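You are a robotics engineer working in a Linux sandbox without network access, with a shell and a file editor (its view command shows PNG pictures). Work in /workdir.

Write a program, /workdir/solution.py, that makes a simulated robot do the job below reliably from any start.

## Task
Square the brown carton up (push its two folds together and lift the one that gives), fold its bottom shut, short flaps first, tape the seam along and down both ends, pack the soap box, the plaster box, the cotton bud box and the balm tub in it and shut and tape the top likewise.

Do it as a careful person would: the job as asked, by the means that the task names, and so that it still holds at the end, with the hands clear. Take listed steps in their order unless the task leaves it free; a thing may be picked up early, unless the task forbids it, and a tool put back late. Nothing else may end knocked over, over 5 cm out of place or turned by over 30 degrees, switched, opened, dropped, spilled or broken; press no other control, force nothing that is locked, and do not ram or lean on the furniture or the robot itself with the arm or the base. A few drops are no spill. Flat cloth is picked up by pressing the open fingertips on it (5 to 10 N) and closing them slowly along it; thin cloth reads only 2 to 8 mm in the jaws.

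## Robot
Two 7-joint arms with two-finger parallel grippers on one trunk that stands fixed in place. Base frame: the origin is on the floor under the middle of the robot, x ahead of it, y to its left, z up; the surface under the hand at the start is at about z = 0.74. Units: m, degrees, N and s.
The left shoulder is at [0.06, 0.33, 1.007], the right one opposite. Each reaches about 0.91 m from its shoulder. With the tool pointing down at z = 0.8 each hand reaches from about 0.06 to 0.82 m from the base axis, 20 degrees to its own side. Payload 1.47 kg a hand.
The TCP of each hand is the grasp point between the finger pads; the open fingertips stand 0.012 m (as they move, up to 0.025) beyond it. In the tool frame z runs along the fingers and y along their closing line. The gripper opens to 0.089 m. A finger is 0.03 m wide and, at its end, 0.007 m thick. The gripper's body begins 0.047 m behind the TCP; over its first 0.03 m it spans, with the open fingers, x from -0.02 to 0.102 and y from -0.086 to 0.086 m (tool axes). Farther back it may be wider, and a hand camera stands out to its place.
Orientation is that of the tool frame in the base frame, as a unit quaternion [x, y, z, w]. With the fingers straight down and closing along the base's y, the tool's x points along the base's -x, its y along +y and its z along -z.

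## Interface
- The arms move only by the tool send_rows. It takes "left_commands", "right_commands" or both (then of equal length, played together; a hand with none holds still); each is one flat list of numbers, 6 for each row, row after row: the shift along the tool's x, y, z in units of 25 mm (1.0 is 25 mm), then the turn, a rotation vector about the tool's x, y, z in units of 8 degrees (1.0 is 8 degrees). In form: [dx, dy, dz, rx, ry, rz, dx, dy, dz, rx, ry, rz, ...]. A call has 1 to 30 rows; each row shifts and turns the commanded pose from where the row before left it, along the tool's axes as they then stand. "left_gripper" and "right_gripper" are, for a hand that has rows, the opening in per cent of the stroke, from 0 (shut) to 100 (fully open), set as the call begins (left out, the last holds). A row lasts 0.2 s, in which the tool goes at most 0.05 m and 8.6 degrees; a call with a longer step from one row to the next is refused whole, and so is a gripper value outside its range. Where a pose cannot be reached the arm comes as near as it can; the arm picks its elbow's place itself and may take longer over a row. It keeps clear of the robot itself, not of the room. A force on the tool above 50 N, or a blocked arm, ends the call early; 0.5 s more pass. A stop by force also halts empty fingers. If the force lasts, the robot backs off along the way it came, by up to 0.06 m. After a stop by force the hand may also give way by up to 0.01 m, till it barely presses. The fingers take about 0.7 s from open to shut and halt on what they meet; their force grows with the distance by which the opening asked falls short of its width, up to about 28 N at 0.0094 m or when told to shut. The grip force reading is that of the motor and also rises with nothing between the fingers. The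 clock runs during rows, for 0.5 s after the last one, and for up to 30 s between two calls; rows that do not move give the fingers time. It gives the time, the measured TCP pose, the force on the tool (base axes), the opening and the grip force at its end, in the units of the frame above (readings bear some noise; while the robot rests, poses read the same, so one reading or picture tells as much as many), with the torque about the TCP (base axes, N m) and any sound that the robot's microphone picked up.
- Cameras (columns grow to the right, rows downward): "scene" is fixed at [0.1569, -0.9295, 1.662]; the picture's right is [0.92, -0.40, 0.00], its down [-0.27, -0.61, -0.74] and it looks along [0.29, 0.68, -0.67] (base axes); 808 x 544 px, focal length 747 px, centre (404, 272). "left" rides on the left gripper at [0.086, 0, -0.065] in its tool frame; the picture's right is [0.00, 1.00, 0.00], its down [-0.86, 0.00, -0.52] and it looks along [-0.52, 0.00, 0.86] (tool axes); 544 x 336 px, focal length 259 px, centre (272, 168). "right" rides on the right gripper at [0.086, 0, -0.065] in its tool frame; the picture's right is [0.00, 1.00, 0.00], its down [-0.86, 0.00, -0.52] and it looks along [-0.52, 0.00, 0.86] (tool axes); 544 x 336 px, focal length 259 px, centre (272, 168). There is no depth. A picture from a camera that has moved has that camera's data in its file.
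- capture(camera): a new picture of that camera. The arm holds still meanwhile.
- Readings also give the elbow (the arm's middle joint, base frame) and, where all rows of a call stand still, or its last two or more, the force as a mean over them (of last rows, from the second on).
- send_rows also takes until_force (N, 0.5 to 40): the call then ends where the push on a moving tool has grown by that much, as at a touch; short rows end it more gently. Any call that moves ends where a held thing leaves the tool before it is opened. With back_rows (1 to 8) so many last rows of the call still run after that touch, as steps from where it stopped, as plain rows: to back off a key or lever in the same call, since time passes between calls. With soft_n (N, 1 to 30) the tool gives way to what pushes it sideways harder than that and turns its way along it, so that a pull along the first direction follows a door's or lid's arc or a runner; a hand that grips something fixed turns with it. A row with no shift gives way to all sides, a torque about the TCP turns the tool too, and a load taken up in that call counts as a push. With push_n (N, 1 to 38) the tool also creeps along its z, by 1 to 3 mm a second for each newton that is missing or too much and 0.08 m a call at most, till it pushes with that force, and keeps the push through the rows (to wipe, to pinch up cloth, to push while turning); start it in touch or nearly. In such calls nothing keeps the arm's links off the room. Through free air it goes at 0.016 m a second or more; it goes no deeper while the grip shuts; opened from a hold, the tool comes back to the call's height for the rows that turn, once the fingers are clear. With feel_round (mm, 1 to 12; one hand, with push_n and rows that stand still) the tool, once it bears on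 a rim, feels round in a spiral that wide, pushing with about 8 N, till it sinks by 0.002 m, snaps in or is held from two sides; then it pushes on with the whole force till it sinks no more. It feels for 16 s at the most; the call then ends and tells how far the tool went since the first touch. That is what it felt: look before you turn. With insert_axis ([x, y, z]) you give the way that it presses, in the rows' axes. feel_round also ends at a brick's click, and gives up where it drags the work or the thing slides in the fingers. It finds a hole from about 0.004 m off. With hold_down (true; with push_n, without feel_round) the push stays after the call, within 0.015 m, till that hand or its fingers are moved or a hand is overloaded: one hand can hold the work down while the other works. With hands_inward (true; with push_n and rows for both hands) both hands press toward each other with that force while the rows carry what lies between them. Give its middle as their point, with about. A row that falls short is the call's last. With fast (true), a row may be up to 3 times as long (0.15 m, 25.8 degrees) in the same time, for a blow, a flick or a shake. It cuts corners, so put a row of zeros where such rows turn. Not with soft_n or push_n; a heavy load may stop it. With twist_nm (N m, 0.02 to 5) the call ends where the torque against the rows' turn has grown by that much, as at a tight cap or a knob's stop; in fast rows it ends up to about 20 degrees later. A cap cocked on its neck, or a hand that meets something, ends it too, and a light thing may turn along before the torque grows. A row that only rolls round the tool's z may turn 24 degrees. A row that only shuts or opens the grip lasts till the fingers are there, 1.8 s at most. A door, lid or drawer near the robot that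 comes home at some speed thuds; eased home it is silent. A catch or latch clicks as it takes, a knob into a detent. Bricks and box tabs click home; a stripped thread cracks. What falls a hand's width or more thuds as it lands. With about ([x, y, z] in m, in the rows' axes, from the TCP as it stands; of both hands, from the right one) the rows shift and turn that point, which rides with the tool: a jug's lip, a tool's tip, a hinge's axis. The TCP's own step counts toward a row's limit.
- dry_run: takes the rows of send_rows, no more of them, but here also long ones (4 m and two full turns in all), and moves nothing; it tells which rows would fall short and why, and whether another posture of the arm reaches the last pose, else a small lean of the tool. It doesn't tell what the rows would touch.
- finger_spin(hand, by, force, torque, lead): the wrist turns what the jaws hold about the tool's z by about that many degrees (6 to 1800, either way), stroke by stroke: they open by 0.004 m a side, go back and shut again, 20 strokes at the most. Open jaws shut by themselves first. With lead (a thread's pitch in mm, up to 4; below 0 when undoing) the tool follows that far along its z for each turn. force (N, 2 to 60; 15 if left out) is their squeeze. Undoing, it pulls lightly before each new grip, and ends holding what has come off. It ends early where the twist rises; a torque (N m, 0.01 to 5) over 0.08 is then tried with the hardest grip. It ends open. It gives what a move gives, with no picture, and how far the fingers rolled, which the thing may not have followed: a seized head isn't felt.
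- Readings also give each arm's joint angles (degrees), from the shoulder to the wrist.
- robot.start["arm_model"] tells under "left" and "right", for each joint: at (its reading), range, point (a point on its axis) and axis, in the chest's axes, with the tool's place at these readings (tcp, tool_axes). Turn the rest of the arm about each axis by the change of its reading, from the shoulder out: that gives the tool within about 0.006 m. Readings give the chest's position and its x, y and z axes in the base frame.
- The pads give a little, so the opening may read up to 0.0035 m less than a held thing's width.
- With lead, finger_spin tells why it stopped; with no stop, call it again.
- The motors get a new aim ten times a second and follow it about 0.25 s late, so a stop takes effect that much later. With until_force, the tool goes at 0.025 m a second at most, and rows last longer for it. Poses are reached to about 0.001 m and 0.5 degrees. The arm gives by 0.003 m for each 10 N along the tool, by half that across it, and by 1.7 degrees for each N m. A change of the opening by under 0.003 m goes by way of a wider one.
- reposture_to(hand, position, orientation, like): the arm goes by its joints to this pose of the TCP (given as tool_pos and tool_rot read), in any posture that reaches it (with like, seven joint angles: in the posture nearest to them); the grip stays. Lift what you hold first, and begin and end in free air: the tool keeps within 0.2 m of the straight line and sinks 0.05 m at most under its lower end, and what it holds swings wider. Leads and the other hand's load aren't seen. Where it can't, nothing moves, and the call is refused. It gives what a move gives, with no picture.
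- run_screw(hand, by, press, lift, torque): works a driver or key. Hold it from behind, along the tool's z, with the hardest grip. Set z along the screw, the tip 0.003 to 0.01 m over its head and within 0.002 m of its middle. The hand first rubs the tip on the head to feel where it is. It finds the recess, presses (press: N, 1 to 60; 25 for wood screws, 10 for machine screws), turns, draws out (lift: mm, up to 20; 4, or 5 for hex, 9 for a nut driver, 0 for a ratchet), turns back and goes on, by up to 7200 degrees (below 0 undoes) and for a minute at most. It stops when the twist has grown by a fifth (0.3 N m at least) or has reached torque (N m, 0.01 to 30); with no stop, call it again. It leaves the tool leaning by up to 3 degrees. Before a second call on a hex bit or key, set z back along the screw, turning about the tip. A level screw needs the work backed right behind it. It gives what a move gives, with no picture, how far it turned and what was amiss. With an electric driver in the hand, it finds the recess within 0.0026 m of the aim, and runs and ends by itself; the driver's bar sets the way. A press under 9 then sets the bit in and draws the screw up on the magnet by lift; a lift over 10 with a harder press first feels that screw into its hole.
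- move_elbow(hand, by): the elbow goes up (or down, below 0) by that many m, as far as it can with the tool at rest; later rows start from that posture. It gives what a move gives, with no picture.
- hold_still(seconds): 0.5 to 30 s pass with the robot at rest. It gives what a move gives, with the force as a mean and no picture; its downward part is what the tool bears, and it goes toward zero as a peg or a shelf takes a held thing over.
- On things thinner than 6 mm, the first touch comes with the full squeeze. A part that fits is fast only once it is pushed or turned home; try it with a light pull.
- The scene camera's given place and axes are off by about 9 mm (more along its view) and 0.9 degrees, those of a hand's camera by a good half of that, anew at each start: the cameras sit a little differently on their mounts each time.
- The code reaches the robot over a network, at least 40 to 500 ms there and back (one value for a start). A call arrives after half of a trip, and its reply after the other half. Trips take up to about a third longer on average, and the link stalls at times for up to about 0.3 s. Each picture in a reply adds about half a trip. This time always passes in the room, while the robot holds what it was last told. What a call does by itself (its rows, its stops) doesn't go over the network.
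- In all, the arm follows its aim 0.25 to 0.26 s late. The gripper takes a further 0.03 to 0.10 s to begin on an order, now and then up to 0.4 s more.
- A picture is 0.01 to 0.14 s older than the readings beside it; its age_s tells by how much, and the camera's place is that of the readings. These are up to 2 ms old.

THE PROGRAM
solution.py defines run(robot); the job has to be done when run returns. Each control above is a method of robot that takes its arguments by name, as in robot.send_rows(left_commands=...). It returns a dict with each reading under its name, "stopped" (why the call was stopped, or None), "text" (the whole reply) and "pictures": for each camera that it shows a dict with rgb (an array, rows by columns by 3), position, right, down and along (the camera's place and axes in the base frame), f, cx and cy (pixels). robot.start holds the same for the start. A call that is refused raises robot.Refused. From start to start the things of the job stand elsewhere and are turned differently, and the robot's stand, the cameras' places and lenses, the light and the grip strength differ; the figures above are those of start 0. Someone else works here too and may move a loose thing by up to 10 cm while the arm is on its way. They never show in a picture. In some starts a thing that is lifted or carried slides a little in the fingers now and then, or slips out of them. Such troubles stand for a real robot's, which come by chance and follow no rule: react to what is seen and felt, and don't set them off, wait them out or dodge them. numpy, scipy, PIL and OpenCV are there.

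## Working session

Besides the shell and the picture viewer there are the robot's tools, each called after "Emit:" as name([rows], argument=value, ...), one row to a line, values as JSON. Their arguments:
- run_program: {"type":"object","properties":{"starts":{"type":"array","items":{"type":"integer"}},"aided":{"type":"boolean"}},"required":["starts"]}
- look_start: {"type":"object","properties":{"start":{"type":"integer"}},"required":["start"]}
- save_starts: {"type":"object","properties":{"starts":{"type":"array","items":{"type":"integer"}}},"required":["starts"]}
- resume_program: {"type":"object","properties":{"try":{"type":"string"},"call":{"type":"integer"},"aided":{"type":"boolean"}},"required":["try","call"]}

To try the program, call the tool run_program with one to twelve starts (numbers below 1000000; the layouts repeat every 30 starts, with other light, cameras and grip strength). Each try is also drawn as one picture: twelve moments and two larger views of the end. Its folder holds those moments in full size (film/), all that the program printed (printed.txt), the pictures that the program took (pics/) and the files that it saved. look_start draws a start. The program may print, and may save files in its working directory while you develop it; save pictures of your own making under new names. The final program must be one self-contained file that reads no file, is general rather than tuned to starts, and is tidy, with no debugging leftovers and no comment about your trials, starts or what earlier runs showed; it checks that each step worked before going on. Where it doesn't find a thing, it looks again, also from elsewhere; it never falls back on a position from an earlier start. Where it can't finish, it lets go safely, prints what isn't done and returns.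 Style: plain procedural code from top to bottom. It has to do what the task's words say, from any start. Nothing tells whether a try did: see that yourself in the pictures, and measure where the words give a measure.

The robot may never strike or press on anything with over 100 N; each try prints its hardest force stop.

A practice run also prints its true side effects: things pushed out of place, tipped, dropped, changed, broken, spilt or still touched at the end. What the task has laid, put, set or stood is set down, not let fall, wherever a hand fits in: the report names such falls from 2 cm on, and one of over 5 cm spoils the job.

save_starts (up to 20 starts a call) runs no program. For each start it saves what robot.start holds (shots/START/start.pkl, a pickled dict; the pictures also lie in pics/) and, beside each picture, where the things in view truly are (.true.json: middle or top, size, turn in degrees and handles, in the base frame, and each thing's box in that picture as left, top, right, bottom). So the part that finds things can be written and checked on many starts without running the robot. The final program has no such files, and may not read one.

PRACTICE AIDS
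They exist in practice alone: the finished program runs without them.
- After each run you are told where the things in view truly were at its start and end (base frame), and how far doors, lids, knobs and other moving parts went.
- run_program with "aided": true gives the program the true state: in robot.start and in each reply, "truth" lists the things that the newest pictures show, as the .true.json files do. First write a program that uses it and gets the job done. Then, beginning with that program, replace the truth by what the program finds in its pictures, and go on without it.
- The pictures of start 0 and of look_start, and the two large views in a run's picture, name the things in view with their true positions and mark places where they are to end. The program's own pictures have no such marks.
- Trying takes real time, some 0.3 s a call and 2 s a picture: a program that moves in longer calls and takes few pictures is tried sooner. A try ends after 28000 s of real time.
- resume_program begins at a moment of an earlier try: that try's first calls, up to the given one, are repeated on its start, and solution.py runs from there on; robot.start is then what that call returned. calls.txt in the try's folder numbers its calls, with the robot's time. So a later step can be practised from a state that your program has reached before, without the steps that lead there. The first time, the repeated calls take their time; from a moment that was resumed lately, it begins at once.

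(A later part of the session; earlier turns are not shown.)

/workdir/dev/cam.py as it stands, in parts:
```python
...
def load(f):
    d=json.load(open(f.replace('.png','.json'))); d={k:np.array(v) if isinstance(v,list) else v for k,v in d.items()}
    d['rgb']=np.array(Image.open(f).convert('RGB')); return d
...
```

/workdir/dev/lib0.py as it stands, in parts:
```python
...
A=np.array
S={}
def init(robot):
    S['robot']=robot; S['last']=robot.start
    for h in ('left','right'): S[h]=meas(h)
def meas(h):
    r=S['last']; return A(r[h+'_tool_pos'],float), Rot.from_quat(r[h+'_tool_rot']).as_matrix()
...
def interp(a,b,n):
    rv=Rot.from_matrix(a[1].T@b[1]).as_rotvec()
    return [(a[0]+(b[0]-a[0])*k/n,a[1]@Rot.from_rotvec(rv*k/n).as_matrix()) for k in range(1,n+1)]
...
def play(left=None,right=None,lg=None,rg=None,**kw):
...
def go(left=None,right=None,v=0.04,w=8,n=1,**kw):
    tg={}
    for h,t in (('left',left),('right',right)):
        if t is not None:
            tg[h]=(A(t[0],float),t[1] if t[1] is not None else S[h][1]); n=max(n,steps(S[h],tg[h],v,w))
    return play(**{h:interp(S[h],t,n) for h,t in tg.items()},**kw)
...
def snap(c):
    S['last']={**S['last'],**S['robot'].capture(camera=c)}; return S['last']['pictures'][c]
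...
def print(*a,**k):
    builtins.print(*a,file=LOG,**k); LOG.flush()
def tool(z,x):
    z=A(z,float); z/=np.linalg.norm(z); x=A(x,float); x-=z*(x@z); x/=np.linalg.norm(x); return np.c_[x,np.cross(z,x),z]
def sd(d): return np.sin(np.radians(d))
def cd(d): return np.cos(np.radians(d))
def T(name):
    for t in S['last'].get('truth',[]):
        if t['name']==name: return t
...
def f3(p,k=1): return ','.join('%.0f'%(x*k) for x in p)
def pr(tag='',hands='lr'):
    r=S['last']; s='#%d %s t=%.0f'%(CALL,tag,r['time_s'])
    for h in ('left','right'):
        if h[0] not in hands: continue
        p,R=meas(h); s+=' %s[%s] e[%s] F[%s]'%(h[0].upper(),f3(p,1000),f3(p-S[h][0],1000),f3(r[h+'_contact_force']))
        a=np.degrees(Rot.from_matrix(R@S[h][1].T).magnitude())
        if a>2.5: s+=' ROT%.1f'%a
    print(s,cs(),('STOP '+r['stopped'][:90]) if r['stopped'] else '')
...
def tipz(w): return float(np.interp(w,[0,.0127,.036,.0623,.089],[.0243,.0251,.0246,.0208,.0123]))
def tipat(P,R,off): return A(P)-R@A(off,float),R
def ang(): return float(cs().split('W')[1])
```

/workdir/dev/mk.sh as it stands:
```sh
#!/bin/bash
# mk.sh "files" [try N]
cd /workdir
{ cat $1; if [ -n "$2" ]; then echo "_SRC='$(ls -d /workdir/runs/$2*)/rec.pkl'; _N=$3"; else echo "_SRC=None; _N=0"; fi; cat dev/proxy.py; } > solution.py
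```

```bash
cd /workdir; cat dev/e1.py; echo ------; cat dev/e2.py; echo -----; cat dev/kin.py; ls runs; ls start0/pics
```

```text
def run(robot):
    init(robot)
    c=A(T('brown carton')['centre']); x=c[0]; yl=c[1]+0.11; yh=c[1]-0.11; yr=yh-0.15
    RL=tool([0,-sd(20),-cd(20)],[-1,0,0]); RR=tool([0,sd(20),-cd(20)],[-1,0,0])
    RL=tool([0,-sd(10),-cd(10)],[-1,0,0])
    tipL=A([x,yl+0.015,0.7422]); tipR=A([x,yr-0.015,0.7435])
    go(left=(tipL-RL[:,2]*0.0243+[0,0,0.04],RL),right=(tipR-RR[:,2]*0.0243+[0,0,0.04],RR),lg=0,rg=0)
    go(left=(tipL-RL[:,2]*0.0243,RL),right=(tipR-RR[:,2]*0.0243,RR),v=0.005); pr('down')
    go(left=(S['left'][0]-[0,0.015,0],RL),right=(S['right'][0]+[0,0.015,0],RR),n=6); pr('in')
    def ang(): return float(cs().split('W')[1])
    for k in range(16):
        go(left=(S['left'][0]-[0,0.003,0],RL),right=(S['right'][0]+[0,0.003,0],RR),n=2); pr('in')
        if S['last']['right_contact_force'][1]<-33 or S['last']['stopped'] or ang()>5: break
    for k in range(12):
        if ang()>5: break
        go(right=(S['right'][0]+[0,0.0003,0.003],RR),n=2); pr('up')
    snap('scene')
    # follow the arc
    def fold(t): return A([x,yh-0.15*cd(t),0.743+0.15*sd(t)])
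    th0=ang(); off=meas('right')[0]-fold(th0); print(off)
    pL=meas('left')[0]
    play(left=interp(S['left'],(pL-[0,0.008,0],RL),6),right=interp(S['right'],(fold(th0+5)+off+[0,0.008,0],RR),6)); pr('ease'); th0+=5
    tipL=pL+RL[:,2]*0.0243
    for th1 in (30,45,60,75,90,100):
        ts=np.linspace(th0,th1,6)[1:]
        path=[(fold(t)+off+[0,0.008,0],RR) for t in ts]
        lp=[]
        for t in ts:
            a=max(10,t-60); R=tool([0,-sd(a),-cd(a)],[-1,0,0]); lp.append((tipL+[0,-0.008,0.007*(sd(a)-sd(10))]-R[:,2]*0.0243,R))
        play(left=lp,right=path); pr('th%d'%th1); th0=th1
    snap('scene')
    hold(2); pr('hold')

    go(right=(S['right'][0]+[0,-0.02,0.06],RR),n=4); pr('off')
    hold(3); pr('hold'); hold(10); pr('hold'); hold(30); pr('hold')


    c=A(T('brown carton')['centre'])
    RL=tool([sd(35),0,-cd(35)],[-1,0,0]); RR=tool([0,sd(30),-cd(30)],[-1,0,0])
    pin=A([c[0]-0.1255+0.004,c[1]+0.035,0.743])
    go(left=([x,0.2,0.95],DOWN),right=([x,-0.3,0.96],RR))
    go(left=([x-0.2,0.1,0.9],RL),lg=100)
    go(left=tipat(pin+[-0.03,0,0.02],RL,[0.015,0,0.0123])); go(left=tipat(pin+[0,0,0.004],RL,[0.015,0,0.0123]),v=0.01)
    go(left=tipat(pin+[0,0,-0.007],RL,[0.015,0,0.0123]),v=0.004); pr('pin'); snap('left')
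    def at(t): return tipat(A([c[0]-0.03,c[1]-0.11-0.14*cd(t)-0.003*sd(t),0.743+0.14*sd(t)-0.003*cd(t)]),RR,[0,0.007,0.0243])
    for top in (80,90,100,120,135,145,155):
        w=ang()
        go(right=at(w-8),v=0.02)
        play(right=[at(t) for t in np.linspace(w-8,top,int((top-w+8)/4)+2)[1:]]); pr('over %d'%top)
        if top==120: break
        play(right=[at(t) for t in np.linspace(top,35,int((top-35)/4)+2)[1:]]); pr('back')

    for top,secs in ((120,10),(120,30),(120,30),(110,30),(130,0),(130,10)):
        w=ang()
        play(right=[at(t) for t in np.linspace(w-2,top,int((top-w+8)/4)+2)[1:]])
        if secs: hold(secs)
        pr('held %d %d'%(top,secs),'r')
        play(right=[at(t) for t in np.linspace(top,62,int((top-62)/3)+2)[1:]]); pr('back','r')
        hold(3); pr('rest','r')
        play(right=[at(t) for t in np.linspace(62,ang()-2,8)[1:]])
    play(right=[at(t) for t in np.linspace(ang()-2,62,8)[1:]])
    hold(30); pr('rest','r')
------
def run(robot):
    init(robot)
    c=A(T('brown carton')['centre'])
    go(right=([0.6,-0.42,0.95],DOWN),left=([c[0],c[1]+0.06,0.80],DOWN),lg=0); snap('right')
    g=T('red tape gun'); G=RZ(g['yaw']); gc=A(g['centre'])
    grip=(A([-0.062,-0.019,0.003]),DOWN)
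    p=gc+G@grip[0]; R=G@grip[1]
    go(right=(p+[0,0,0.06],R),left=([c[0],c[1]+0.06,0.763],DOWN),rg=60,n=8); go(right=(p,R),v=0.01); pr('at'); fm()
    go(right=(p,R),n=5,rg=0); pr('shut'); fm()
    go(right=(p+[0,0,0.03],R),v=0.008); hold(1); pr('lift'); fm(); snap('right')
    go(right=(p+[0,0,0.2],R),v=0.02); hold(1); pr('lift'); fm()
    t=-X; C=A([c[0]+0.08,c[1]-0.17,0.7525+0.012])
    tg=gunpose(C+[0,0,0.04],t,60,grip); print(tg)
    go(right=tg,v=0.02,w=5); hold(1); pr('over'); fm(); snap('scene'); snap('right')
    def roller():
        p,R=meas('right'); G=R@grip[1].T; return p+G@(ROLLER-grip[0])

    def st(tag):
        r=S['last']; g=T('red tape gun'); p,R=meas('right'); G=R@grip[1].T
        print('#%d'%CALL,tag,'C',f3(roller(),1000),'cmd',f3(C,1000),'F',r['right_contact_force'],'My',r['right_moment'][1],'w',r['right_width'],'slip',f3(G.T@(A(g['centre'])-p)+grip[0],1000) if g else '',(r['stopped'] or '')[:60],r['text'].split(']]')[-1].strip()[:100])
    C0=C.copy()
    for beta,F in ((60,16),(45,12),(25,6),(85,14),(110,10),(128,6),(140,6)):
        print('beta',beta)
        C=C0+[0,0,0.02]; go(right=gunpose(C,t,beta,grip),v=0.02,w=5)
        C=C0+[0,0,0.003]; go(right=gunpose(C,t,beta,grip),v=0.008)
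        for k in range(9):
            C=C-[0,0,0.004]; go(right=gunpose(C,t,beta,grip),n=2)
            if S['last']['right_contact_force'][2]+4>F: break
        hold(1); st('press')
        for k in range(2):
            C=C+t*0.025; go(right=gunpose(C,t,beta,grip),n=5); st('roll')
        C=C*[1,1,0]+[0,0,C0[2]+0.025]; go(right=gunpose(C,t,beta,grip),n=5); st('lift')
        snap('scene')
        if abs(S['last']['right_contact_force'][0])>1.8: break
-----
import numpy as np, pickle, cv2
from scipy.spatial.transform import Rotation as Rot
from PIL import Image
np.set_printoptions(precision=3, suppress=True, linewidth=170)
A=np.array
_d=pickle.load(open('/workdir/shots/0/start.pkl','rb')); AM=_d['arm_model']; CH=A([0,0,1.007])
def rotm(ax,a):
    x,y,z=ax; K=A([[0,-z,y],[z,0,-x],[-y,x,0]]); return np.eye(3)+np.sin(a)*K+(1-np.cos(a))*K@K
def fk(h,q,full=False):
    m=AM[h]; R=np.eye(3); t=np.zeros(3); P=[];Ax=[];Fr=[]
    for i in range(7):
        ax=A(m['axis'][i]); ax=ax/np.linalg.norm(ax); p=A(m['point'][i])+CH
        P.append(R@p+t); Ax.append(R@ax)
        Ri=rotm(ax,np.radians(q[i]-m['at'][i])); t=t+R@(p-Ri@p); R=R@Ri; Fr.append((R,t))
    tcp=R@(A(m['tcp'])+CH)+t; Rt=R@A(m['tool_axes']).T
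    return (tcp,Rt,A(P),A(Ax)) if full else (tcp,Rt)
LIM=A(AM['left']['range'])
def ik(h,pose,q,it=60,null=0.0,qn=None):
    q=A(q,float)
    for k in range(it):
        p,R,P,Ax=fk(h,q,True)
        e=np.r_[pose[0]-p,0.3*Rot.from_matrix(pose[1]@R.T).as_rotvec()]
        if np.linalg.norm(e)<2e-4 and (k>8 or not null): break
        J=np.vstack([np.cross(Ax,p-P).T,0.3*Ax.T])
        Jp=J.T@np.linalg.inv(J@J.T+1e-4*np.eye(6)); dq=Jp@e
        if null and k<8:
            mid=LIM.mean(1) if qn is None else qn; u=(q-mid)/(LIM[:,1]-LIM[:,0])*2
            dq+=(np.eye(7)-Jp@J)@(-null*u**3)
        dq*=min(1,0.3/np.abs(dq).max()); q=np.clip(q+np.degrees(dq),LIM[:,0]+3,LIM[:,1]-3)
    return q,np.linalg.norm(e)
def sols(h,pose,n=30,seed=0):
    rs=np.random.RandomState(seed); out=[]
    for i in range(n):
        q0=A([rs.uniform(-30,60),rs.uniform(-30,50),rs.uniform(-40,40),rs.uniform(50,140),rs.uniform(-170,170),rs.uniform(-60,150),rs.uniform(-170,170)])
        q,e=ik(h,pose,q0,100,0.3)
        if e<1e-3: out.append(q)
    return out
def box_pts(lo,hi,s=0.012):
    g=[np.linspace(a,b,max(2,int(np.ceil((b-a)/s))+1)) for a,b in zip(lo,hi)]
    X=np.stack(np.meshgrid(*g,indexing='ij'),-1).reshape(-1,3)
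    return X[((X==A(lo))|(X==A(hi))).any(1)]
def tipz(w): return float(np.interp(w,[0,.0127,.036,.0623,.089],[.0243,.0251,.0246,.0208,.0123]))
def hand_boxes(w):
    t=tipz(w); B=[]
    for s in (-1,1):
        a,b=sorted((s*w/2,s*(w/2+.007))); B.append(('tip',[-.015,a,t-.045],[.015,b,t]))
        a,b=sorted((s*w/2,s*(w/2+.0125))); B.append(('finger',[-.009,a,t-.052],[.009,b,t-.012]))
        a,b=sorted((s*(w/2+.002),s*(w/2+.03))); B.append(('knuckle',[-.008,a,-.047-w*.1],[.008,b,t-.054]))
        k=.052+w/.089*.034; a,b=sorted((s*.03,s*k)); B.append(('knuckle',[-.007,a,-.047-w*.4],[.007,b,-.042-w*.12]))
    B+=[('body',[-.025,-.051,-.08],[.025,.051,-.047]),('body',[-.033,-.051,-.125],[.033,.051,-.08]),('body',[-.038,-.045,-.18],[.038,.045,-.125]),
        ('box',[-.06,-.018,-.127],[-.03,.018,-.086]),('cam',[.077,-.014,-.104],[.114,.014,-.068]),('cam',[.035,-.006,-.135],[.08,.006,-.098])]
    return B
def hand_pts(pose,w):
    B=hand_boxes(w); P=[box_pts(lo,hi) for _,lo,hi in B]
    return np.vstack(P)@pose[1].T+pose[0], sum([[b[0]]*len(p) for b,p in zip(B,P)],[])
def arm_spheres(h,q):
    p,R,P,Ax=fk(h,q,True); S=[]
    def seg(a,b,r0,r1,n=5):
        for t in np.linspace(0,1,n): S.append(np.r_[a+(b-a)*t,r0+(r1-r0)*t])
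    seg(P[0]-[0,0,.25],P[0],.063,.065); seg(P[0],P[2],.068,.058); seg(P[2],P[3],.06,.065,2)
    d=Ax[4]*np.sign(Ax[4]@(P[4]-P[3])); k=P[4]-d*0.3425
    seg(P[3],k+d*.09,.062,.055,4); seg(k+d*.09,P[4],.052,.052,7)
    w=P[6]-R[:,2]*0.097; seg(P[4],w,.052,.045,3); seg(w,P[6],.045,.04,4)
    return A(S)
def box_dist(X,c,R,half):
    L=np.abs((X-c)@R)-half; return np.linalg.norm(np.maximum(L,0),axis=1)+np.minimum(L.max(1),0)
# ---- drawing: items are ('box',c,R,half,colour) or ('sph',c,r,colour)
def hand_items(pose,w,col=(200,200,210)):
    return [('box',pose[0]+pose[1]@((A(lo)+hi)/2),pose[1],(A(hi)-lo)/2,col if n=='body' else (60,60,60)) for n,lo,hi in hand_boxes(w)]
def arm_items(h,q,w):
    col=(200,210,240) if h=='left' else (240,210,200)
    return [('sph',s[:3],s[3],col) for s in arm_spheres(h,q)]+hand_items(fk(h,q),w,col)
def gun_items(c,R):
    it=[('box',c+R@[-.094,-.019,0],R,A([.06,.01,.015]),(200,40,40))]
    for (x,y,r,col) in ((.0345,.008,.0545,(200,130,40)),(.1415,-.0505,.012,(30,30,30))):
        for a in (0,30,60):
            it.append(('box',c+R@[x,y,0],R@rotm([0,0,1],np.radians(a)),A([r*.966,r*.26,.026]),col)); it.append(('box',c+R@[x,y,0],R@rotm([0,0,1],np.radians(a+90)),A([r*.966,r*.26,.026]),col))
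    it.append(('box',c+R@[.126,-.029,0],R@rotm([0,0,1],.8),A([.006,.001,.026]),(250,250,250))); return it
def render(items,view,up,centre,span,W=520):
    v=A(view,float); v/=np.linalg.norm(v); r=np.cross(v,up); r/=np.linalg.norm(r); d=np.cross(v,r); M=np.c_[r,d,v]; k=W/span
    Z=np.full((W,W),9.); I=np.full((W,W,3),255,np.uint8); U,V=np.meshgrid((np.arange(W)-W/2)/k,(np.arange(W)-W/2)/k)
    for it in items:
        c=(it[1]-centre)@M; rad=it[2] if it[0]=='sph' else np.linalg.norm(it[3])
        sl=(slice(max(0,int((c[1]-rad)*k+W/2)),max(0,int((c[1]+rad)*k+W/2)+1)),slice(max(0,int((c[0]-rad)*k+W/2)),max(0,int((c[0]+rad)*k+W/2)+1)))
        u=U[sl]-c[0]; w=V[sl]-c[1]
        if u.size==0: continue
        if it[0]=='sph':
            s=rad**2-u*u-w*w; hit=s>0; z=-np.sqrt(np.maximum(s,0)); sh=.5+.5*(-z/rad)
        else:
            Rb=M.T@it[2]; o=u[...,None]*Rb[0]+w[...,None]*Rb[1]; dr=Rb[2]+1e-9
            t1=(-it[3]-o)/dr; t2=(it[3]-o)/dr; tn=np.minimum(t1,t2); z=tn.max(-1); hit=z<np.maximum(t1,t2).min(-1)
            sh=(.55+.45*np.abs(A([.3,.5,.81])@Rb))[tn.argmax(-1)]
        z=z+c[2]; m=hit&(z<Z[sl]); Z[sl][m]=z[m]; I[sl][m]=(sh[m][:,None]*A(it[-1])).astype(np.uint8)
    return I
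def views(items,centre,span=0.9,W=420):
    return np.hstack([render(items,v,u,A(centre),span,W) for v,u in (([0,0,-1],[1,0,0]),([-1,0,-.02],[0,0,1]),([0,1,-.02],[0,0,1]),([-1,.5,-.7],[0,0,1]))])
def tool(z,x):
    z=A(z,float); z/=np.linalg.norm(z); x=A(x,float); x-=z*(x@z); x/=np.linalg.norm(x); return np.c_[x,np.cross(z,x),z]
def RZ(d): return rotm([0,0,1],np.radians(d))
def RY(d): return rotm([0,1,0],np.radians(d))
def RX(d): return rotm([1,0,0],np.radians(d))
DOWN=np.diag([-1.,1,-1])
def sd(d): return np.sin(np.radians(d))
def cd(d): return np.cos(np.radians(d))
003_start0
004_start0
005_start0
006_start5
007_start5
008_start5
009_start5
010_start5
011_start5
012_start5
013_start5
014_start5
015_start5
016_start5
000_left.json
000_left.png
000_right.json
000_right.png
000_scene.json
000_scene.png
```

View /workdir/start0/pics/000_scene.png

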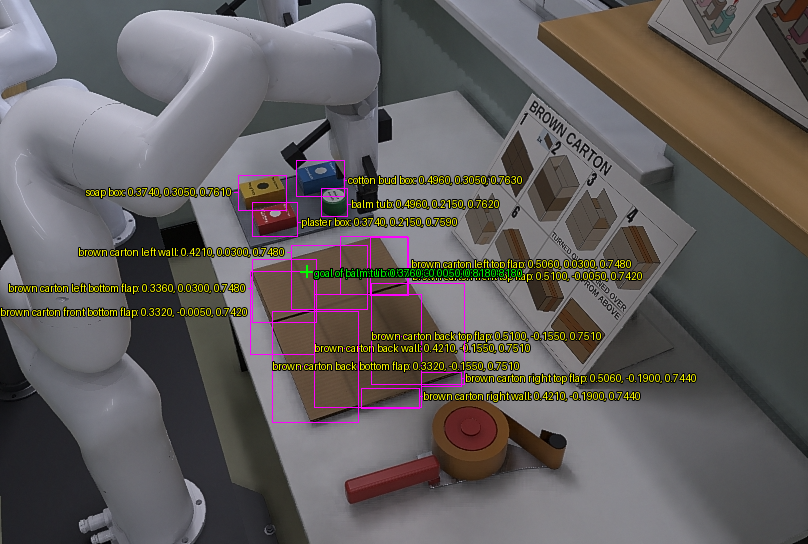

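```bash
cd /workdir; cat shots/0/pics/000_scene.true.json | python3 -c "
import json,sys
d=json.load(sys.stdin)
for t in (d if isinstance(d,list) else d.get('things',d)): print(t)
"; ls runs/016_start5 runs/016_start5/pics; ls tmp pics
```

```text
{'name': 'brown carton', 'centre': [0.421, -0.005, 0.742], 'size': [0.22, 0.101, 0.004], 'yaw': -90.0, 'tilt': 0, 'foot_top_z': [0.74, 0.743]}
{'name': 'soap box', 'centre': [0.374, 0.305, 0.761], 'size': [0.052, 0.082, 0.03], 'yaw': -90.0, 'tilt': 0, 'foot_top_z': [0.746, 0.776], 'box': [238, 175, 286, 210]}
{'name': 'brown carton inside', 'top': [0.376, -0.005, 0.818], 'size': [0.208, 0.138], 'yaw': -90.0}
{'name': 'plaster box', 'centre': [0.374, 0.215, 0.759], 'size': [0.05, 0.075, 0.026], 'yaw': -90.0, 'tilt': 0, 'foot_top_z': [0.746, 0.772], 'box': [252, 202, 297, 236]}
{'name': 'cotton bud box', 'centre': [0.496, 0.305, 0.763], 'size': [0.05, 0.085, 0.034], 'yaw': -90.0, 'tilt': 0, 'foot_top_z': [0.746, 0.78], 'box': [296, 160, 344, 196]}
{'name': 'balm tub', 'centre': [0.496, 0.215, 0.762], 'size': [0.052, 0.052, 0.033], 'yaw': -90.0, 'tilt': 0, 'foot_top_z': [0.746, 0.779], 'box': [321, 188, 347, 216]}
{'name': 'brown carton left wall', 'centre': [0.421, 0.03, 0.748], 'moves': 'turns', 'axis': [-1.0, 0.0, 0.0], 'pivot': [0.421, -0.045, 0.749], 'now': 2.0, 'shut_open': [90.0, 0.0], 'box': [291, 245, 367, 309]}
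{'name': 'brown carton left top flap', 'centre': [0.506, 0.03, 0.748], 'handles': [[0.536, 0.03, 0.748]], 'moves': 'turns', 'axis': [0.0, 1.0, -0.03], 'pivot': [0.468, 0.03, 0.748], 'now': 0.0, 'shut_open': [90.0, 0.0], 'box': [340, 236, 407, 294]}
{'name': 'brown carton front top flap', 'centre': [0.51, -0.005, 0.742], 'handles': [[0.54, -0.005, 0.742]], 'moves': 'turns', 'axis': [0.0, -1.0, 0.0], 'pivot': [0.472, -0.005, 0.742], 'now': 0.0, 'shut_open': [90.0, 0.0], 'box': [370, 237, 408, 295]}
{'name': 'brown carton back wall', 'centre': [0.421, -0.155, 0.751], 'moves': 'turns', 'axis': [-1.0, 0.0, 0.0], 'pivot': [0.421, -0.265, 0.749], 'now': 178.0, 'shut_open': [90.0, 0.0], 'box': [314, 294, 421, 407]}
{'name': 'brown carton back top flap', 'centre': [0.51, -0.155, 0.751], 'handles': [[0.54, -0.155, 0.751]], 'moves': 'turns', 'axis': [0.0, 1.0, 0.0], 'pivot': [0.472, -0.155, 0.751], 'now': 0.0, 'shut_open': [90.0, 0.0], 'box': [371, 283, 464, 384]}
{'name': 'brown carton left bottom flap', 'centre': [0.336, 0.03, 0.748], 'handles': [[0.306, 0.006, 0.749]], 'moves': 'turns', 'axis': [0.0, -1.0, 0.03], 'pivot': [0.374, 0.03, 0.748], 'now': 0.0, 'shut_open': [90.0, 0.0], 'box': [252, 259, 316, 322]}
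{'name': 'brown carton front bottom flap', 'centre': [0.332, -0.005, 0.742], 'handles': [[0.302, 0.031, 0.742]], 'moves': 'turns', 'axis': [0.0, 1.0, 0.0], 'pivot': [0.37, -0.005, 0.742], 'now': 0.0, 'shut_open': [90.0, 0.0], 'box': [250, 271, 314, 354]}
{'name': 'brown carton right wall', 'centre': [0.421, -0.19, 0.744], 'moves': 'turns', 'axis': [-1.0, 0.0, 0.0], 'pivot': [0.421, -0.115, 0.743], 'now': 2.0, 'shut_open': [90.0, 0.0], 'box': [361, 388, 419, 408]}
{'name': 'brown carton right top flap', 'centre': [0.506, -0.19, 0.744], 'handles': [[0.536, -0.19, 0.744]], 'moves': 'turns', 'axis': [0.0, -1.0, 0.03], 'pivot': [0.468, -0.19, 0.744], 'now': -0.0, 'shut_open': [90.0, 0.0], 'box': [421, 372, 461, 386]}
{'name': 'brown carton back bottom flap', 'centre': [0.332, -0.155, 0.751], 'handles': [[0.302, -0.191, 0.751]], 'moves': 'turns', 'axis': [0.0, -1.0, 0.0], 'pivot': [0.37, -0.155, 0.751], 'now': 0.0, 'shut_open': [90.0, 0.0], 'box': [272, 311, 358, 422]}
runs/016_start5:
calls.txt
film
film.png
log.txt
printed.txt
rec.pkl
solution.py
pics:

tmp:
a.png
b.png
m0.png
m1.png
m2.pngls: cannot access 'runs/016_start5/pics': No such file or directory
```

```bash
cd /workdir; for r in 014 015 016; do echo == $r; grep -E "over|held|rest|back|hold" runs/${r}_start5/log.txt | cut -c1-230; done; find runs -name "*.png" | grep -v film | head -40
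```

```text
== 014
#24 hold t=39 L[578,115,765] e[1,-1,1] F[-0,-0,-1] R[575,-92,910] e[-1,-0,1] F[0,-0,2] C[0.578,-0.047,0.743] y-89 t1 W113.0 
#26 hold t=44 L[578,115,766] e[1,-1,1] F[0,-0,-0] R[574,-112,969] e[-2,-1,1] F[-0,0,0] C[0.578,-0.047,0.742] y-89 t0 W65.1 
#27 hold t=55 L[578,115,766] e[1,-1,1] F[-0,-0,0] R[574,-112,969] e[-2,-1,1] F[0,0,-0] C[0.578,-0.047,0.742] y-89 t0 W65.1 
#28 hold t=86 L[578,115,766] e[1,-1,1] F[0,-0,-0] R[574,-112,969] e[-2,-1,1] F[0,-1,0] C[0.578,-0.047,0.742] y-89 t0 W65.1 
#32 over 120 t=97 R[577,-59,903] e[-1,-2,1] F[-0,-1,2] C[0.579,-0.032,0.742] y-89 t0 G[0.642,-0.423,0.769] y8 t0 W61.0 
#33 back t=100 R[578,-94,922] e[-0,-1,0] F[-0,0,-1] C[0.579,-0.032,0.742] y-89 t0 G[0.642,-0.423,0.769] y8 t0 W60.9 
#35 rest t=103 R[578,-94,950] e[-0,-1,-2] F[0,0,-0] C[0.579,-0.032,0.742] y-89 t0 G[0.642,-0.423,0.769] y8 t0 W60.9 
#38 over 135 t=113 R[579,-12,877] e[0,-1,-0] F[0,1,0] C[0.58,-0.005,0.742] y-89 t0 G[0.642,-0.423,0.769] y8 t0 W44.5 
#39 back t=117 R[579,-79,927] e[-0,-1,1] F[-1,0,-0] C[0.58,-0.005,0.742] y-89 t0 G[0.642,-0.423,0.769] y8 t0 W44.5 
#41 rest t=120 R[578,-78,957] e[-1,0,1] F[-0,0,-1] C[0.58,-0.005,0.742] y-89 t0 G[0.642,-0.423,0.769] y8 t0 W44.5 
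#44 over 145 t=129 R[580,31,858] e[0,-2,0] F[-1,-0,-0] C[0.58,-0.005,0.742] y-89 t0 W43.0 
#45 back t=132 R[579,-51,929] e[-1,-0,-0] F[0,-1,1] C[0.58,-0.005,0.742] y-89 t0 G[0.642,-0.423,0.769] y8 t0 W43.0 
#47 rest t=135 R[579,-53,958] e[-1,-2,-1] F[-0,-0,-0] C[0.58,-0.005,0.742] y-89 t0 G[0.642,-0.423,0.769] y8 t0 W43.0 
#50 over 152 t=144 R[580,40,842] e[-0,-2,-0] F[-0,0,0] C[0.58,-0.004,0.742] y-89 t0 W41.8 
#51 back t=148 R[580,-53,931] e[0,-2,0] F[0,1,-1] C[0.58,-0.004,0.742] y-89 t0 G[0.642,-0.423,0.769] y8 t0 W41.8 
#53 rest t=151 R[579,-52,961] e[-1,-0,0] F[0,0,-1] C[0.58,-0.004,0.742] y-89 t0 G[0.642,-0.423,0.769] y8 t0 W41.8 
#56 over 160 t=160 R[581,51,823] e[1,-1,-0] F[1,0,-0] C[0.58,-0.004,0.742] y-89 t0 W39.5 
#57 back t=164 R[580,-51,932] e[-0,-1,-1] F[-0,0,1] C[0.58,-0.004,0.742] y-89 t0 G[0.642,-0.423,0.769] y8 t0 W39.5 
#59 rest t=167 R[580,-52,963] e[0,-2,-0] F[-0,1,0] C[0.58,-0.004,0.742] y-89 t0 G[0.642,-0.423,0.769] y8 t0 W39.5 
#60 rest t=187 R[580,-52,963] e[0,-2,-0] F[-0,-0,-0] C[0.58,-0.004,0.742] y-89 t0 G[0.642,-0.423,0.769] y8 t0 W39.5 
== 015
#24 hold t=39 L[578,115,765] e[1,-1,1] F[-0,-0,-1] R[575,-92,910] e[-1,-0,1] F[0,-0,2] C[0.578,-0.047,0.743] y-89 t1 W113.0 
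#26 hold t=44 L[578,115,766] e[1,-1,1] F[0,-0,-0] R[574,-112,969] e[-2,-1,1] F[-0,0,0] C[0.578,-0.047,0.742] y-89 t0 W65.1 
#27 hold t=55 L[578,115,766] e[1,-1,1] F[-0,-0,0] R[574,-112,969] e[-2,-1,1] F[0,0,-0] C[0.578,-0.047,0.742] y-89 t0 W65.1 
#28 hold t=86 L[578,115,766] e[1,-1,1] F[0,-0,-0] R[574,-112,969] e[-2,-1,1] F[0,-1,0] C[0.578,-0.047,0.742] y-89 t0 W65.1 
#36 over 80 t=100 L[463,-13,761] e[1,-1,7] F[-2,2,14] R[548,-203,898] e[0,-0,1] F[-0,0,-0] C[0.583,-0.048,0.742] y-91 t0 G[0.642,-0.423,0.769] y8 t0 W81.4 
#37 back t=103 L[463,-13,761] e[1,-1,7] F[-2,2,13] R[549,-296,841] e[1,-4,3] F[-2,-6,5] C[0.583,-0.047,0.742] y-90 t0 G[0.642,-0.423,0.769] y8 t0 bb:-1 lb:-13 W38.3 
#39 over 90 t=108 L[463,-13,761] e[2,-1,7] F[-2,2,14] R[549,-179,902] e[1,-1,1] F[0,-0,3] C[0.583,-0.046,0.742] y-90 t0 G[0.642,-0.423,0.769] y8 t0 bb:-1 W90.0 
#40 back t=112 L[463,-13,761] e[2,-1,7] F[-2,1,14] R[549,-296,841] e[1,-4,2] F[-2,-7,6] C[0.583,-0.046,0.742] y-90 t0 G[0.642,-0.423,0.769] y8 t0 bb:-1 lb:-13 W37.9 
#42 over 100 t=117 L[464,-12,761] e[2,-1,7] F[-1,0,12] R[549,-155,901] e[1,-1,2] F[-0,-0,4] C[0.584,-0.046,0.742] y-90 t0 bb:-1 lb:-3 W98.6 
#43 back t=121 L[464,-13,761] e[2,-1,7] F[-1,2,13] R[548,-295,841] e[1,-4,2] F[-1,-6,6] C[0.584,-0.046,0.742] y-90 t0 G[0.642,-0.423,0.769] y8 t0 bb:-1 lb:-13 W37.8 
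#45 over 120 t=127 L[464,-12,761] e[2,-0,6] F[-1,1,14] R[549,-108,882] e[1,-0,-1] F[-1,-1,1] C[0.584,-0.045,0.742] y-90 t0 bb:-1 lb:-4 W119.3 
#46 back t=132 L[464,-12,761] e[2,-1,6] F[-0,2,12] R[549,-293,838] e[1,-2,-0] F[0,0,0] C[0.584,-0.045,0.742] y-90 t0 G[0.642,-0.423,0.769] y8 t0 bb:-1 lb:-4 W65.7 
#48 over 135 t=139 L[464,-12,762] e[2,-0,7] F[-2,2,13] R[548,-78,861] e[0,-0,-0] F[1,-0,4] C[0.584,-0.045,0.742] y-90 t0 bb:-7 fb:-1 lb:-4 W134.8 
#49 back t=145 L[464,-13,761] e[2,-1,7] F[-0,2,13] R[548,-292,837] e[0,-1,-1] F[1,-0,0] C[0.584,-0.045,0.742] y-90 t0 G[0.642,-0.423,0.769] y8 t0 bb:-1 ft:1 lb:-4 W77.4 
#51 over 145 t=151 L[465,-10,761] e[3,2,6] F[2,3,12] R[554,-69,860] e[6,-7,16] F[-5,-18,30] C[0.589,-0.035,0.742] y-87 t0 bb:-8 ft:1 lb:-3 rb:2 W135.1 
#52 back t=157 L[465,-10,760] e[3,2,6] F[2,4,13] R[549,-292,838] e[1,0,-0] F[0,0,1] C[0.589,-0.035,0.742] y-87 t1 G[0.642,-0.423,0.769] y8 t0 bb:-1 fb:-2 ft:1 lb:-3 rb:2 W132.9 
#54 over 155 t=163 L[464,-14,758] e[2,-2,4] F[-1,0,2] R[555,-53,850] e[0,0,0] F[-0,0,0] C[0.594,0.01,0.742] y-83 t0 bb:-1 ft:1 lb:-3 rb:2 W129.8 STOP stopped in row 8 (right hand): the force on the tool passed its limit at 51 N (t
#56 back t=170 L[464,-13,759] e[2,-1,4] F[-1,1,3] R[549,-294,838] e[1,-3,-0] F[1,-1,0] C[0.592,0.023,0.742] y-86 t0 G[0.642,-0.423,0.769] y8 t0 bb:-1 ft:1 lb:-3 rb:2 W89.8 
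#57 rest t=191 R[549,-294,838] e[1,-3,0] F[-1,-0,1] C[0.592,0.023,0.742] y-86 t0 G[0.642,-0.423,0.769] y8 t0 bb:-1 ft:1 lb:-3 rb:2 W89.8 
== 016
#24 hold t=39 L[578,115,765] e[1,-1,1] F[-0,-0,-1] R[575,-92,910] e[-1,-0,1] F[0,-0,2] C[0.578,-0.047,0.743] y-89 t1 W113.0 
#26 hold t=44 L[578,115,766] e[1,-1,1] F[0,-0,-0] R[574,-112,969] e[-2,-1,1] F[-0,0,0] C[0.578,-0.047,0.742] y-89 t0 W65.1 
#27 hold t=55 L[578,115,766] e[1,-1,1] F[-0,-0,0] R[574,-112,969] e[-2,-1,1] F[0,0,-0] C[0.578,-0.047,0.742] y-89 t0 W65.1 
#28 hold t=86 L[578,115,766] e[1,-1,1] F[0,-0,-0] R[574,-112,969] e[-2,-1,1] F[0,-1,0] C[0.578,-0.047,0.742] y-89 t0 W65.1 
#36 over 80 t=100 L[463,-13,761] e[1,-1,7] F[-2,2,14] R[548,-203,898] e[0,-0,1] F[-0,0,-0] C[0.583,-0.048,0.742] y-91 t0 G[0.642,-0.423,0.769] y8 t0 W81.4 
#37 back t=103 L[463,-13,761] e[1,-1,7] F[-2,2,13] R[549,-296,841] e[1,-4,3] F[-2,-6,5] C[0.583,-0.047,0.742] y-90 t0 G[0.642,-0.423,0.769] y8 t0 bb:-1 lb:-13 W38.3 
#39 over 90 t=108 L[463,-13,761] e[2,-1,7] F[-2,2,14] R[549,-179,902] e[1,-1,1] F[0,-0,3] C[0.583,-0.046,0.742] y-90 t0 G[0.642,-0.423,0.769] y8 t0 bb:-1 W90.0 
#40 back t=112 L[463,-13,761] e[2,-1,7] F[-2,1,14] R[549,-296,841] e[1,-4,2] F[-2,-7,6] C[0.583,-0.046,0.742] y-90 t0 G[0.642,-0.423,0.769] y8 t0 bb:-1 lb:-13 W37.9 
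#42 over 100 t=117 L[464,-12,761] e[2,-1,7] F[-1,0,12] R[549,-155,901] e[1,-1,2] F[-0,-0,4] C[0.584,-0.046,0.742] y-90 t0 bb:-1 lb:-3 W98.6 
#43 back t=121 L[464,-13,761] e[2,-1,7] F[-1,2,13] R[548,-295,841] e[1,-4,2] F[-1,-6,6] C[0.584,-0.046,0.742] y-90 t0 G[0.642,-0.423,0.769] y8 t0 bb:-1 lb:-13 W37.8 
#45 over 120 t=127 L[464,-12,761] e[2,-0,6] F[-1,1,14] R[549,-108,882] e[1,-0,-1] F[-1,-1,1] C[0.584,-0.045,0.742] y-90 t0 bb:-1 lb:-4 W119.3 
#47 held 120 10 t=140 R[549,-110,883] e[1,-2,-0] F[0,-1,1] C[0.584,-0.045,0.742] y-90 t0 G[0.642,-0.423,0.769] y8 t0 bb:-1 lb:-4 W118.6 
#48 back t=144 R[548,-244,882] e[1,-0,-0] F[0,0,-0] C[0.584,-0.045,0.742] y-90 t0 G[0.642,-0.423,0.769] y8 t0 bb:-1 lb:-4 W66.6 
#49 rest t=148 R[548,-244,882] e[0,0,-0] F[0,0,0] C[0.584,-0.045,0.742] y-90 t0 G[0.642,-0.423,0.769] y8 t0 bb:-1 lb:-4 W66.5 
#52 held 120 30 t=185 R[548,-110,884] e[-0,-2,1] F[-0,-1,-1] C[0.584,-0.046,0.742] y-90 t0 G[0.642,-0.423,0.769] y8 t0 bb:-1 lb:-4 W118.3 
#53 back t=190 R[549,-244,884] e[1,-1,1] F[0,-1,-1] C[0.584,-0.046,0.742] y-90 t0 G[0.642,-0.423,0.769] y8 t0 bb:-1 lb:-4 W66.6 
#54 rest t=193 R[549,-244,884] e[1,-0,1] F[0,-0,-0] C[0.584,-0.046,0.742] y-90 t0 G[0.642,-0.423,0.769] y8 t0 bb:-1 lb:-4 W66.5 
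#57 held 120 30 t=230 R[549,-108,884] e[1,-0,1] F[0,-1,1] C[0.584,-0.046,0.742] y-90 t0 G[0.642,-0.423,0.769] y8 t0 bb:-1 lb:-4 W119.0 
#58 back t=235 R[547,-246,884] e[-1,-2,1] F[-0,-1,1] C[0.584,-0.046,0.742] y-90 t0 G[0.642,-0.423,0.769] y8 t0 bb:-1 lb:-4 W62.7 
#59 rest t=239 R[548,-246,884] e[-0,-2,1] F[-1,-2,2] C[0.584,-0.046,0.742] y-90 t0 G[0.642,-0.423,0.769] y8 t0 bb:-1 lb:-4 W62.9 
#62 held 110 30 t=275 R[548,-132,892] e[0,-2,-1] F[-1,-0,-1] C[0.584,-0.046,0.742] y-90 t0 G[0.642,-0.423,0.769] y8 t0 bb:-1 lb:-4 W108.6 
#63 back t=280 R[548,-244,882] e[0,-1,-1] F[-0,-1,0] C[0.584,-0.046,0.742] y-90 t0 G[0.642,-0.423,0.769] y8 t0 bb:-1 lb:-4 W67.0 
#64 rest t=283 R[548,-244,882] e[0,-0,-1] F[-0,-0,-0] C[0.584,-0.046,0.742] y-90 t0 G[0.642,-0.423,0.769] y8 t0 bb:-1 lb:-4 W67.0 
#66 held 130 0 t=290 R[549,-89,870] e[1,-2,0] F[-1,-1,1] C[0.584,-0.046,0.742] y-90 t0 G[0.642,-0.423,0.769] y8 t0 bb:-2 fb:-1 lb:-4 W129.0 
#67 back t=295 R[547,-246,880] e[-1,-2,-2] F[-0,-1,-0] C[0.584,-0.046,0.742] y-90 t0 G[0.642,-0.423,0.769] y8 t0 bb:-1 lb:-4 W72.4 
#68 rest t=299 R[547,-245,881] e[-1,-2,-2] F[-1,-0,0] C[0.584,-0.046,0.742] y-90 t0 G[0.642,-0.423,0.769] y8 t0 bb:-1 lb:-4 W72.3 
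#71 held 130 10 t=316 R[548,-88,870] e[-0,-1,-0] F[1,-1,0] C[0.584,-0.045,0.742] y-90 t0 G[0.642,-0.423,0.769] y8 t0 bb:-3 fb:-1 lb:-4 W129.4 
#72 back t=321 R[548,-245,882] e[-0,-2,-1] F[0,0,0] C[0.584,-0.045,0.742] y-90 t0 G[0.642,-0.423,0.769] y8 t0 bb:-1 lb:-4 W84.0 
#73 rest t=325 R[548,-245,882] e[0,-1,-1] F[-0,0,0] C[0.584,-0.045,0.742] y-90 t0 G[0.642,-0.423,0.769] y8 t0 bb:-1 lb:-4 W84.0 
#76 rest t=360 R[548,-245,884] e[-0,-1,1] F[1,-0,0] C[0.584,-0.046,0.742] y-90 t0 G[0.642,-0.423,0.769] y8 t0 bb:-1 lb:-3 W83.9 
runs/010_start5/pics/048_left.png
runs/010_start5/pics/050_left.png
runs/010_start5/pics/045_left.png
runs/010_start5/pics/053_left.png
runs/006_start5/pics/000_scene.png
runs/006_start5/pics/000_left.png
runs/006_start5/pics/000_right.png
runs/008_start5/pics/000_scene.png
runs/008_start5/pics/000_left.png
runs/008_start5/pics/000_right.png
runs/008_start5/pics/018_scene.png
runs/003_start0/pics/005_right.png
runs/003_start0/pics/000_scene.png
runs/003_start0/pics/000_left.png
runs/003_start0/pics/000_right.png
runs/003_start0/pics/002_right.png
runs/003_start0/pics/007_right.png
runs/011_start5/pics/000_scene.png
runs/011_start5/pics/018_right.png
runs/011_start5/pics/000_left.png
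runs/011_start5/pics/000_right.png
runs/011_start5/pics/017_scene.png
runs/011_start5/pics/002_right.png
runs/011_start5/pics/010_right.png
runs/009_start5/pics/029_scene.png
runs/009_start5/pics/045_scene.png
runs/009_start5/pics/019_scene.png
runs/015_start5/pics/047_left.png
runs/015_start5/pics/080_left.png
runs/012_start5/pics/019_right.png
runs/012_start5/pics/040_left.png
runs/012_start5/pics/035_scene.png
runs/004_start0/pics/000_scene.png
runs/004_start0/pics/015_right.png
runs/004_start0/pics/000_left.png
runs/004_start0/pics/029_right.png
runs/004_start0/pics/000_right.png
runs/004_start0/pics/033_right.png
runs/004_start0/pics/024_right.png
runs/004_start0/pics/006_right.png
```

```bash
cd /workdir; cat >> dev/lib0.py <<'EOF'
def unit(v): v=A(v,float); return v/np.linalg.norm(v)
def rot(ax,d): return Rot.from_rotvec(unit(ax)*np.radians(d)).as_matrix()
def piv(n): return A(T('brown carton '+n+' flap')['pivot'])
def box():
    """centre, u (right->left), w (front->back), a (bottom->top) from truth"""
    P={(s,e):piv(s+' '+e) for s in ('left','right','front','back') for e in ('top','bottom')}
    c=np.mean(list(P.values()),0)
    u=P['left','top']+P['left','bottom']-P['right','top']-P['right','bottom']
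    w=P['back','top']+P['back','bottom']-P['front','top']-P['front','bottom']
    a=sum(P[s,'top']-P[s,'bottom'] for s in ('left','right','front','back'))
    return c,unit(u),unit(w),unit(a)
def pb(tag=''):
    pr(tag)
    try: c,u,w,a=box(); print('      box',f3(c,1000),'u',u.round(2),'w',w.round(2),'a',a.round(2))
    except Exception: pass
def qq(): print('      qL',S['last']['left_joint angles'],'qR',S['last']['right_joint angles'])
EOF
cat > dev/e3.py <<'EOF'
def square():
    c=A(T('brown carton')['centre']); x=c[0]; yl=c[1]+0.11; yh=c[1]-0.11; yr=yh-0.15
    RR=tool([0,sd(20),-cd(20)],[-1,0,0]); RL=tool([0,-sd(10),-cd(10)],[-1,0,0])
    tipL=A([x,yl+0.015,0.7422]); tipR=A([x,yr-0.015,0.7435])
    go(left=(tipL-RL[:,2]*0.0243+[0,0,0.04],RL),right=(tipR-RR[:,2]*0.0243+[0,0,0.04],RR),lg=0,rg=0)
    go(left=(tipL-RL[:,2]*0.0243,RL),right=(tipR-RR[:,2]*0.0243,RR),v=0.005); pr('down')
    go(left=(S['left'][0]-[0,0.015,0],RL),right=(S['right'][0]+[0,0.015,0],RR),n=6); pr('in')
    for k in range(16):
        go(left=(S['left'][0]-[0,0.003,0],RL),right=(S['right'][0]+[0,0.003,0],RR),n=2)
        if S['last']['right_contact_force'][1]<-33 or S['last']['stopped'] or ang()>5: break
    pr('pressed')
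    for k in range(12):
        if ang()>5: break
        go(right=(S['right'][0]+[0,0.0003,0.003],RR),n=2); pr('up')
    def fold(t): return A([x,yh-0.15*cd(t),0.743+0.15*sd(t)])
    th0=ang(); off=meas('right')[0]-fold(th0); print(off)
    pL=meas('left')[0]
    play(left=interp(S['left'],(pL-[0,0.008,0],RL),6),right=interp(S['right'],(fold(th0+5)+off+[0,0.008,0],RR),6)); pr('ease'); th0+=5
    tipL=pL+RL[:,2]*0.0243
    for th1 in (30,45,60,75,90,100):
        ts=np.linspace(th0,th1,6)[1:]
        path=[(fold(t)+off+[0,0.008,0],RR) for t in ts]
        lp=[]
        for t in ts:
            a=max(10,t-60); R=tool([0,-sd(a),-cd(a)],[-1,0,0]); lp.append((tipL+[0,-0.008,0.007*(sd(a)-sd(10))]-R[:,2]*0.0243,R))
        play(left=lp,right=path); pr('th%d'%th1); th0=th1
    go(right=(S['right'][0]+[0,-0.02,0.06],RR),n=4); pr('off')
def sidepose(C,e,d,s,half,w=0.0623,a=24):
    n=-s*e; R=tool(cd(a)*n+sd(a)*d,-d)
    return tipat(C+s*e*half,R,[0.015,0,tipz(w)])
def run(robot):
    init(robot)
    square()
    go(left=(S['left'][0]+[0,0.02,0.2],None),right=(S['right'][0]+[0,-0.2,0.05],None)); pb('clear')
    c,u,w,a=box(); C=A([c[0],c[1],0.818]); e=unit(u*[1,1,0]); f=np.cross(e,Z); d=unit(f-Z)
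    def both(C,e,d,half): return dict(left=sidepose(C,e,d,1,half),right=sidepose(C,e,d,-1,half))
    go(**both(C+[0,0,0.12],e,d,0.165),lg=70,rg=70); pb('over'); qq()
    go(**both(C,e,d,0.155),v=0.02); pb('down'); qq()
    for half in (0.135,0.125,0.118,0.113,0.110,0.107):
        go(**both(C,e,d,half),v=0.004); pb('half %g'%half)
    snap('scene')
EOF
dev/mk.sh "dev/lib0.py dev/e3.py"
```

```text
(no output)
```

Emit:
run_program(starts=[5], aided=true)

```text
start 5: the program ran to its end; ended at 39 s after 23 calls; force stops 0; side effects: none; picture: runs/017_start5/film.png
truly, at the start (base frame, m): brown carton middle [0.571, -0.005, 0.742], turned -90.0 degrees; soap box middle [0.524, 0.305, 0.761], turned -90.0 degrees; brown carton inside top [0.526, -0.005, 0.818], turned -90.0 degrees; plaster box middle [0.524, 0.215, 0.759], turned -90.0 degrees; cotton bud box middle [0.646, 0.305, 0.763], turned -90.0 degrees; balm tub middle [0.646, 0.215, 0.762], turned -90.0 degrees; brown carton back bottom flap middle [0.482, -0.155, 0.751], turned to 0.0 degrees (shut 90.0, open 0.0); brown carton right bottom flap middle [0.486, -0.19, 0.744], turned to -0.0 degrees (shut 90.0, open 0.0); brown carton front bottom flap middle [0.482, -0.005, 0.742], turned to 0.0 degrees (shut 90.0, open 0.0); brown carton left bottom flap middle [0.486, 0.03, 0.748], turned to 0.0 degrees (shut 90.0, open 0.0); brown carton back wall middle [0.571, -0.155, 0.751], turned to 178.0 degrees (shut 90.0, open 0.0); brown carton right wall middle [0.571, -0.19, 0.744], turned to 2.0 degrees (shut 90.0, open 0.0); goods board middle [0.586, 0.26, 0.744], turned -90.0 degrees; brown carton left wall middle [0.571, 0.03, 0.748], turned to 2.0 degrees (shut 90.0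, open 0.0); brown carton back top flap middle [0.66, -0.155, 0.751], turned to 0.0 degrees (shut 90.0, open 0.0); brown carton right top flap middle [0.656, -0.19, 0.744], turned to -0.0 degrees (shut 90.0, open 0.0)
truly, at the end (base frame, m): brown carton middle [0.578, -0.049, 0.742], turned -89.0 degrees; soap box middle [0.524, 0.305, 0.761], turned -90.0 degrees; brown carton inside top [0.533, -0.05, 0.818], turned -89.0 degrees; plaster box middle [0.524, 0.215, 0.759], turned -90.0 degrees; cotton bud box middle [0.646, 0.305, 0.763], turned -90.0 degrees; balm tub middle [0.646, 0.215, 0.762], turned -90.0 degrees; brown carton left wall middle [0.576, 0.029, 0.812], turned to 63.6 degrees (shut 90.0, open 0.0); brown carton left top flap middle [0.661, 0.031, 0.812], turned to 0.0 degrees (shut 90.0, open 0.0); brown carton left bottom flap middle [0.491, 0.028, 0.812], turned to 0.0 degrees (shut 90.0, open 0.0); brown carton right wall middle [0.58, -0.194, 0.81], turned to 63.6 degrees (shut 90.0, open 0.0); brown carton back wall middle [0.579, -0.116, 0.88], turned to 116.4 degrees (shut 90.0, open 0.0); brown carton right bottom flap middle [0.495, -0.195, 0.81], turned to 0.0 degrees (shut 90.0, open 0.0); brown carton back bottom flap middle [0.49, -0.117, 0.88], turned to -0.0 degrees (shut 90.0, open 0.0); brown carton right top flap middle [0.665, -0.193, 0.81], turned to -0.0 degrees (shut 90.0, open 0.0); goods board middle [0.586, 0.26, 0.744], turned -90.0 degrees; brown carton back top flap middle [0.667, -0.114, 0.88], turned to 0.0 degrees (shut 90.0, open 0.0)
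truly, parts that move: brown carton back bottom flap turns from 90 (shut) to 0 (open) degrees: 0 at the start, 0 to 0 on the way, -0 at the end; brown carton right bottom flap turns from 90 (shut) to 0 (open) degrees: -0 at the start, -0 to -0 on the way, 0 at the end; brown carton front bottom flap turns from 90 (shut) to 0 (open) degrees: 0 at the start, 0 to 0.5 on the way, 0.5 at the end; brown carton left bottom flap turns from 90 (shut) to 0 (open) degrees: 0 at the start, 0 to 0 on the way, 0 at the end; brown carton back wall turns from 90 (shut) to 0 (open) degrees: 178 at the start, 61.7 to 178 on the way, 116.4 at the end; brown carton right wall turns from 90 (shut) to 0 (open) degrees: 2 at the start, 2 to 118.3 on the way, 63.6 at the end; brown carton left wall turns from 90 (shut) to 0 (open) degrees: 2 at the start, 2 to 118.3 on the way, 63.6 at the end; brown carton back top flap turns from 90 (shut) to 0 (open) degrees: 0 at the start, 0 to 0 on the way, 0 at the end
Traceback (most recent call last):
  File "solution.py", line 196, in run
    try: _run(_Proxy(robot,_SRC,_N))
         ~~~~^^^^^^^^^^^^^^^^^^^^^^^
  File "solution.py", line 156, in run
    c,u,w,a=box(); C=A([c[0],c[1],0.818]); e=unit(u*[1,1,0]); f=np.cross(e,Z); d=unit(f-Z)
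            ~~~^^
  File "solution.py", line 111, in box
    P={(s,e):piv(s+' '+e) for s in ('left','right','front','back') for e in ('top','bottom')}
             ~~~^^^^^^^^^
  File "solution.py", line 108, in piv
    def piv(n): return A(T('brown carton '+n+' flap')['pivot'])
                         ~~~~~~~~~~~~~~~~~~~~~~~~~~~~^^^^^^^^^
TypeError: 'NoneType' object is not subscriptable
```

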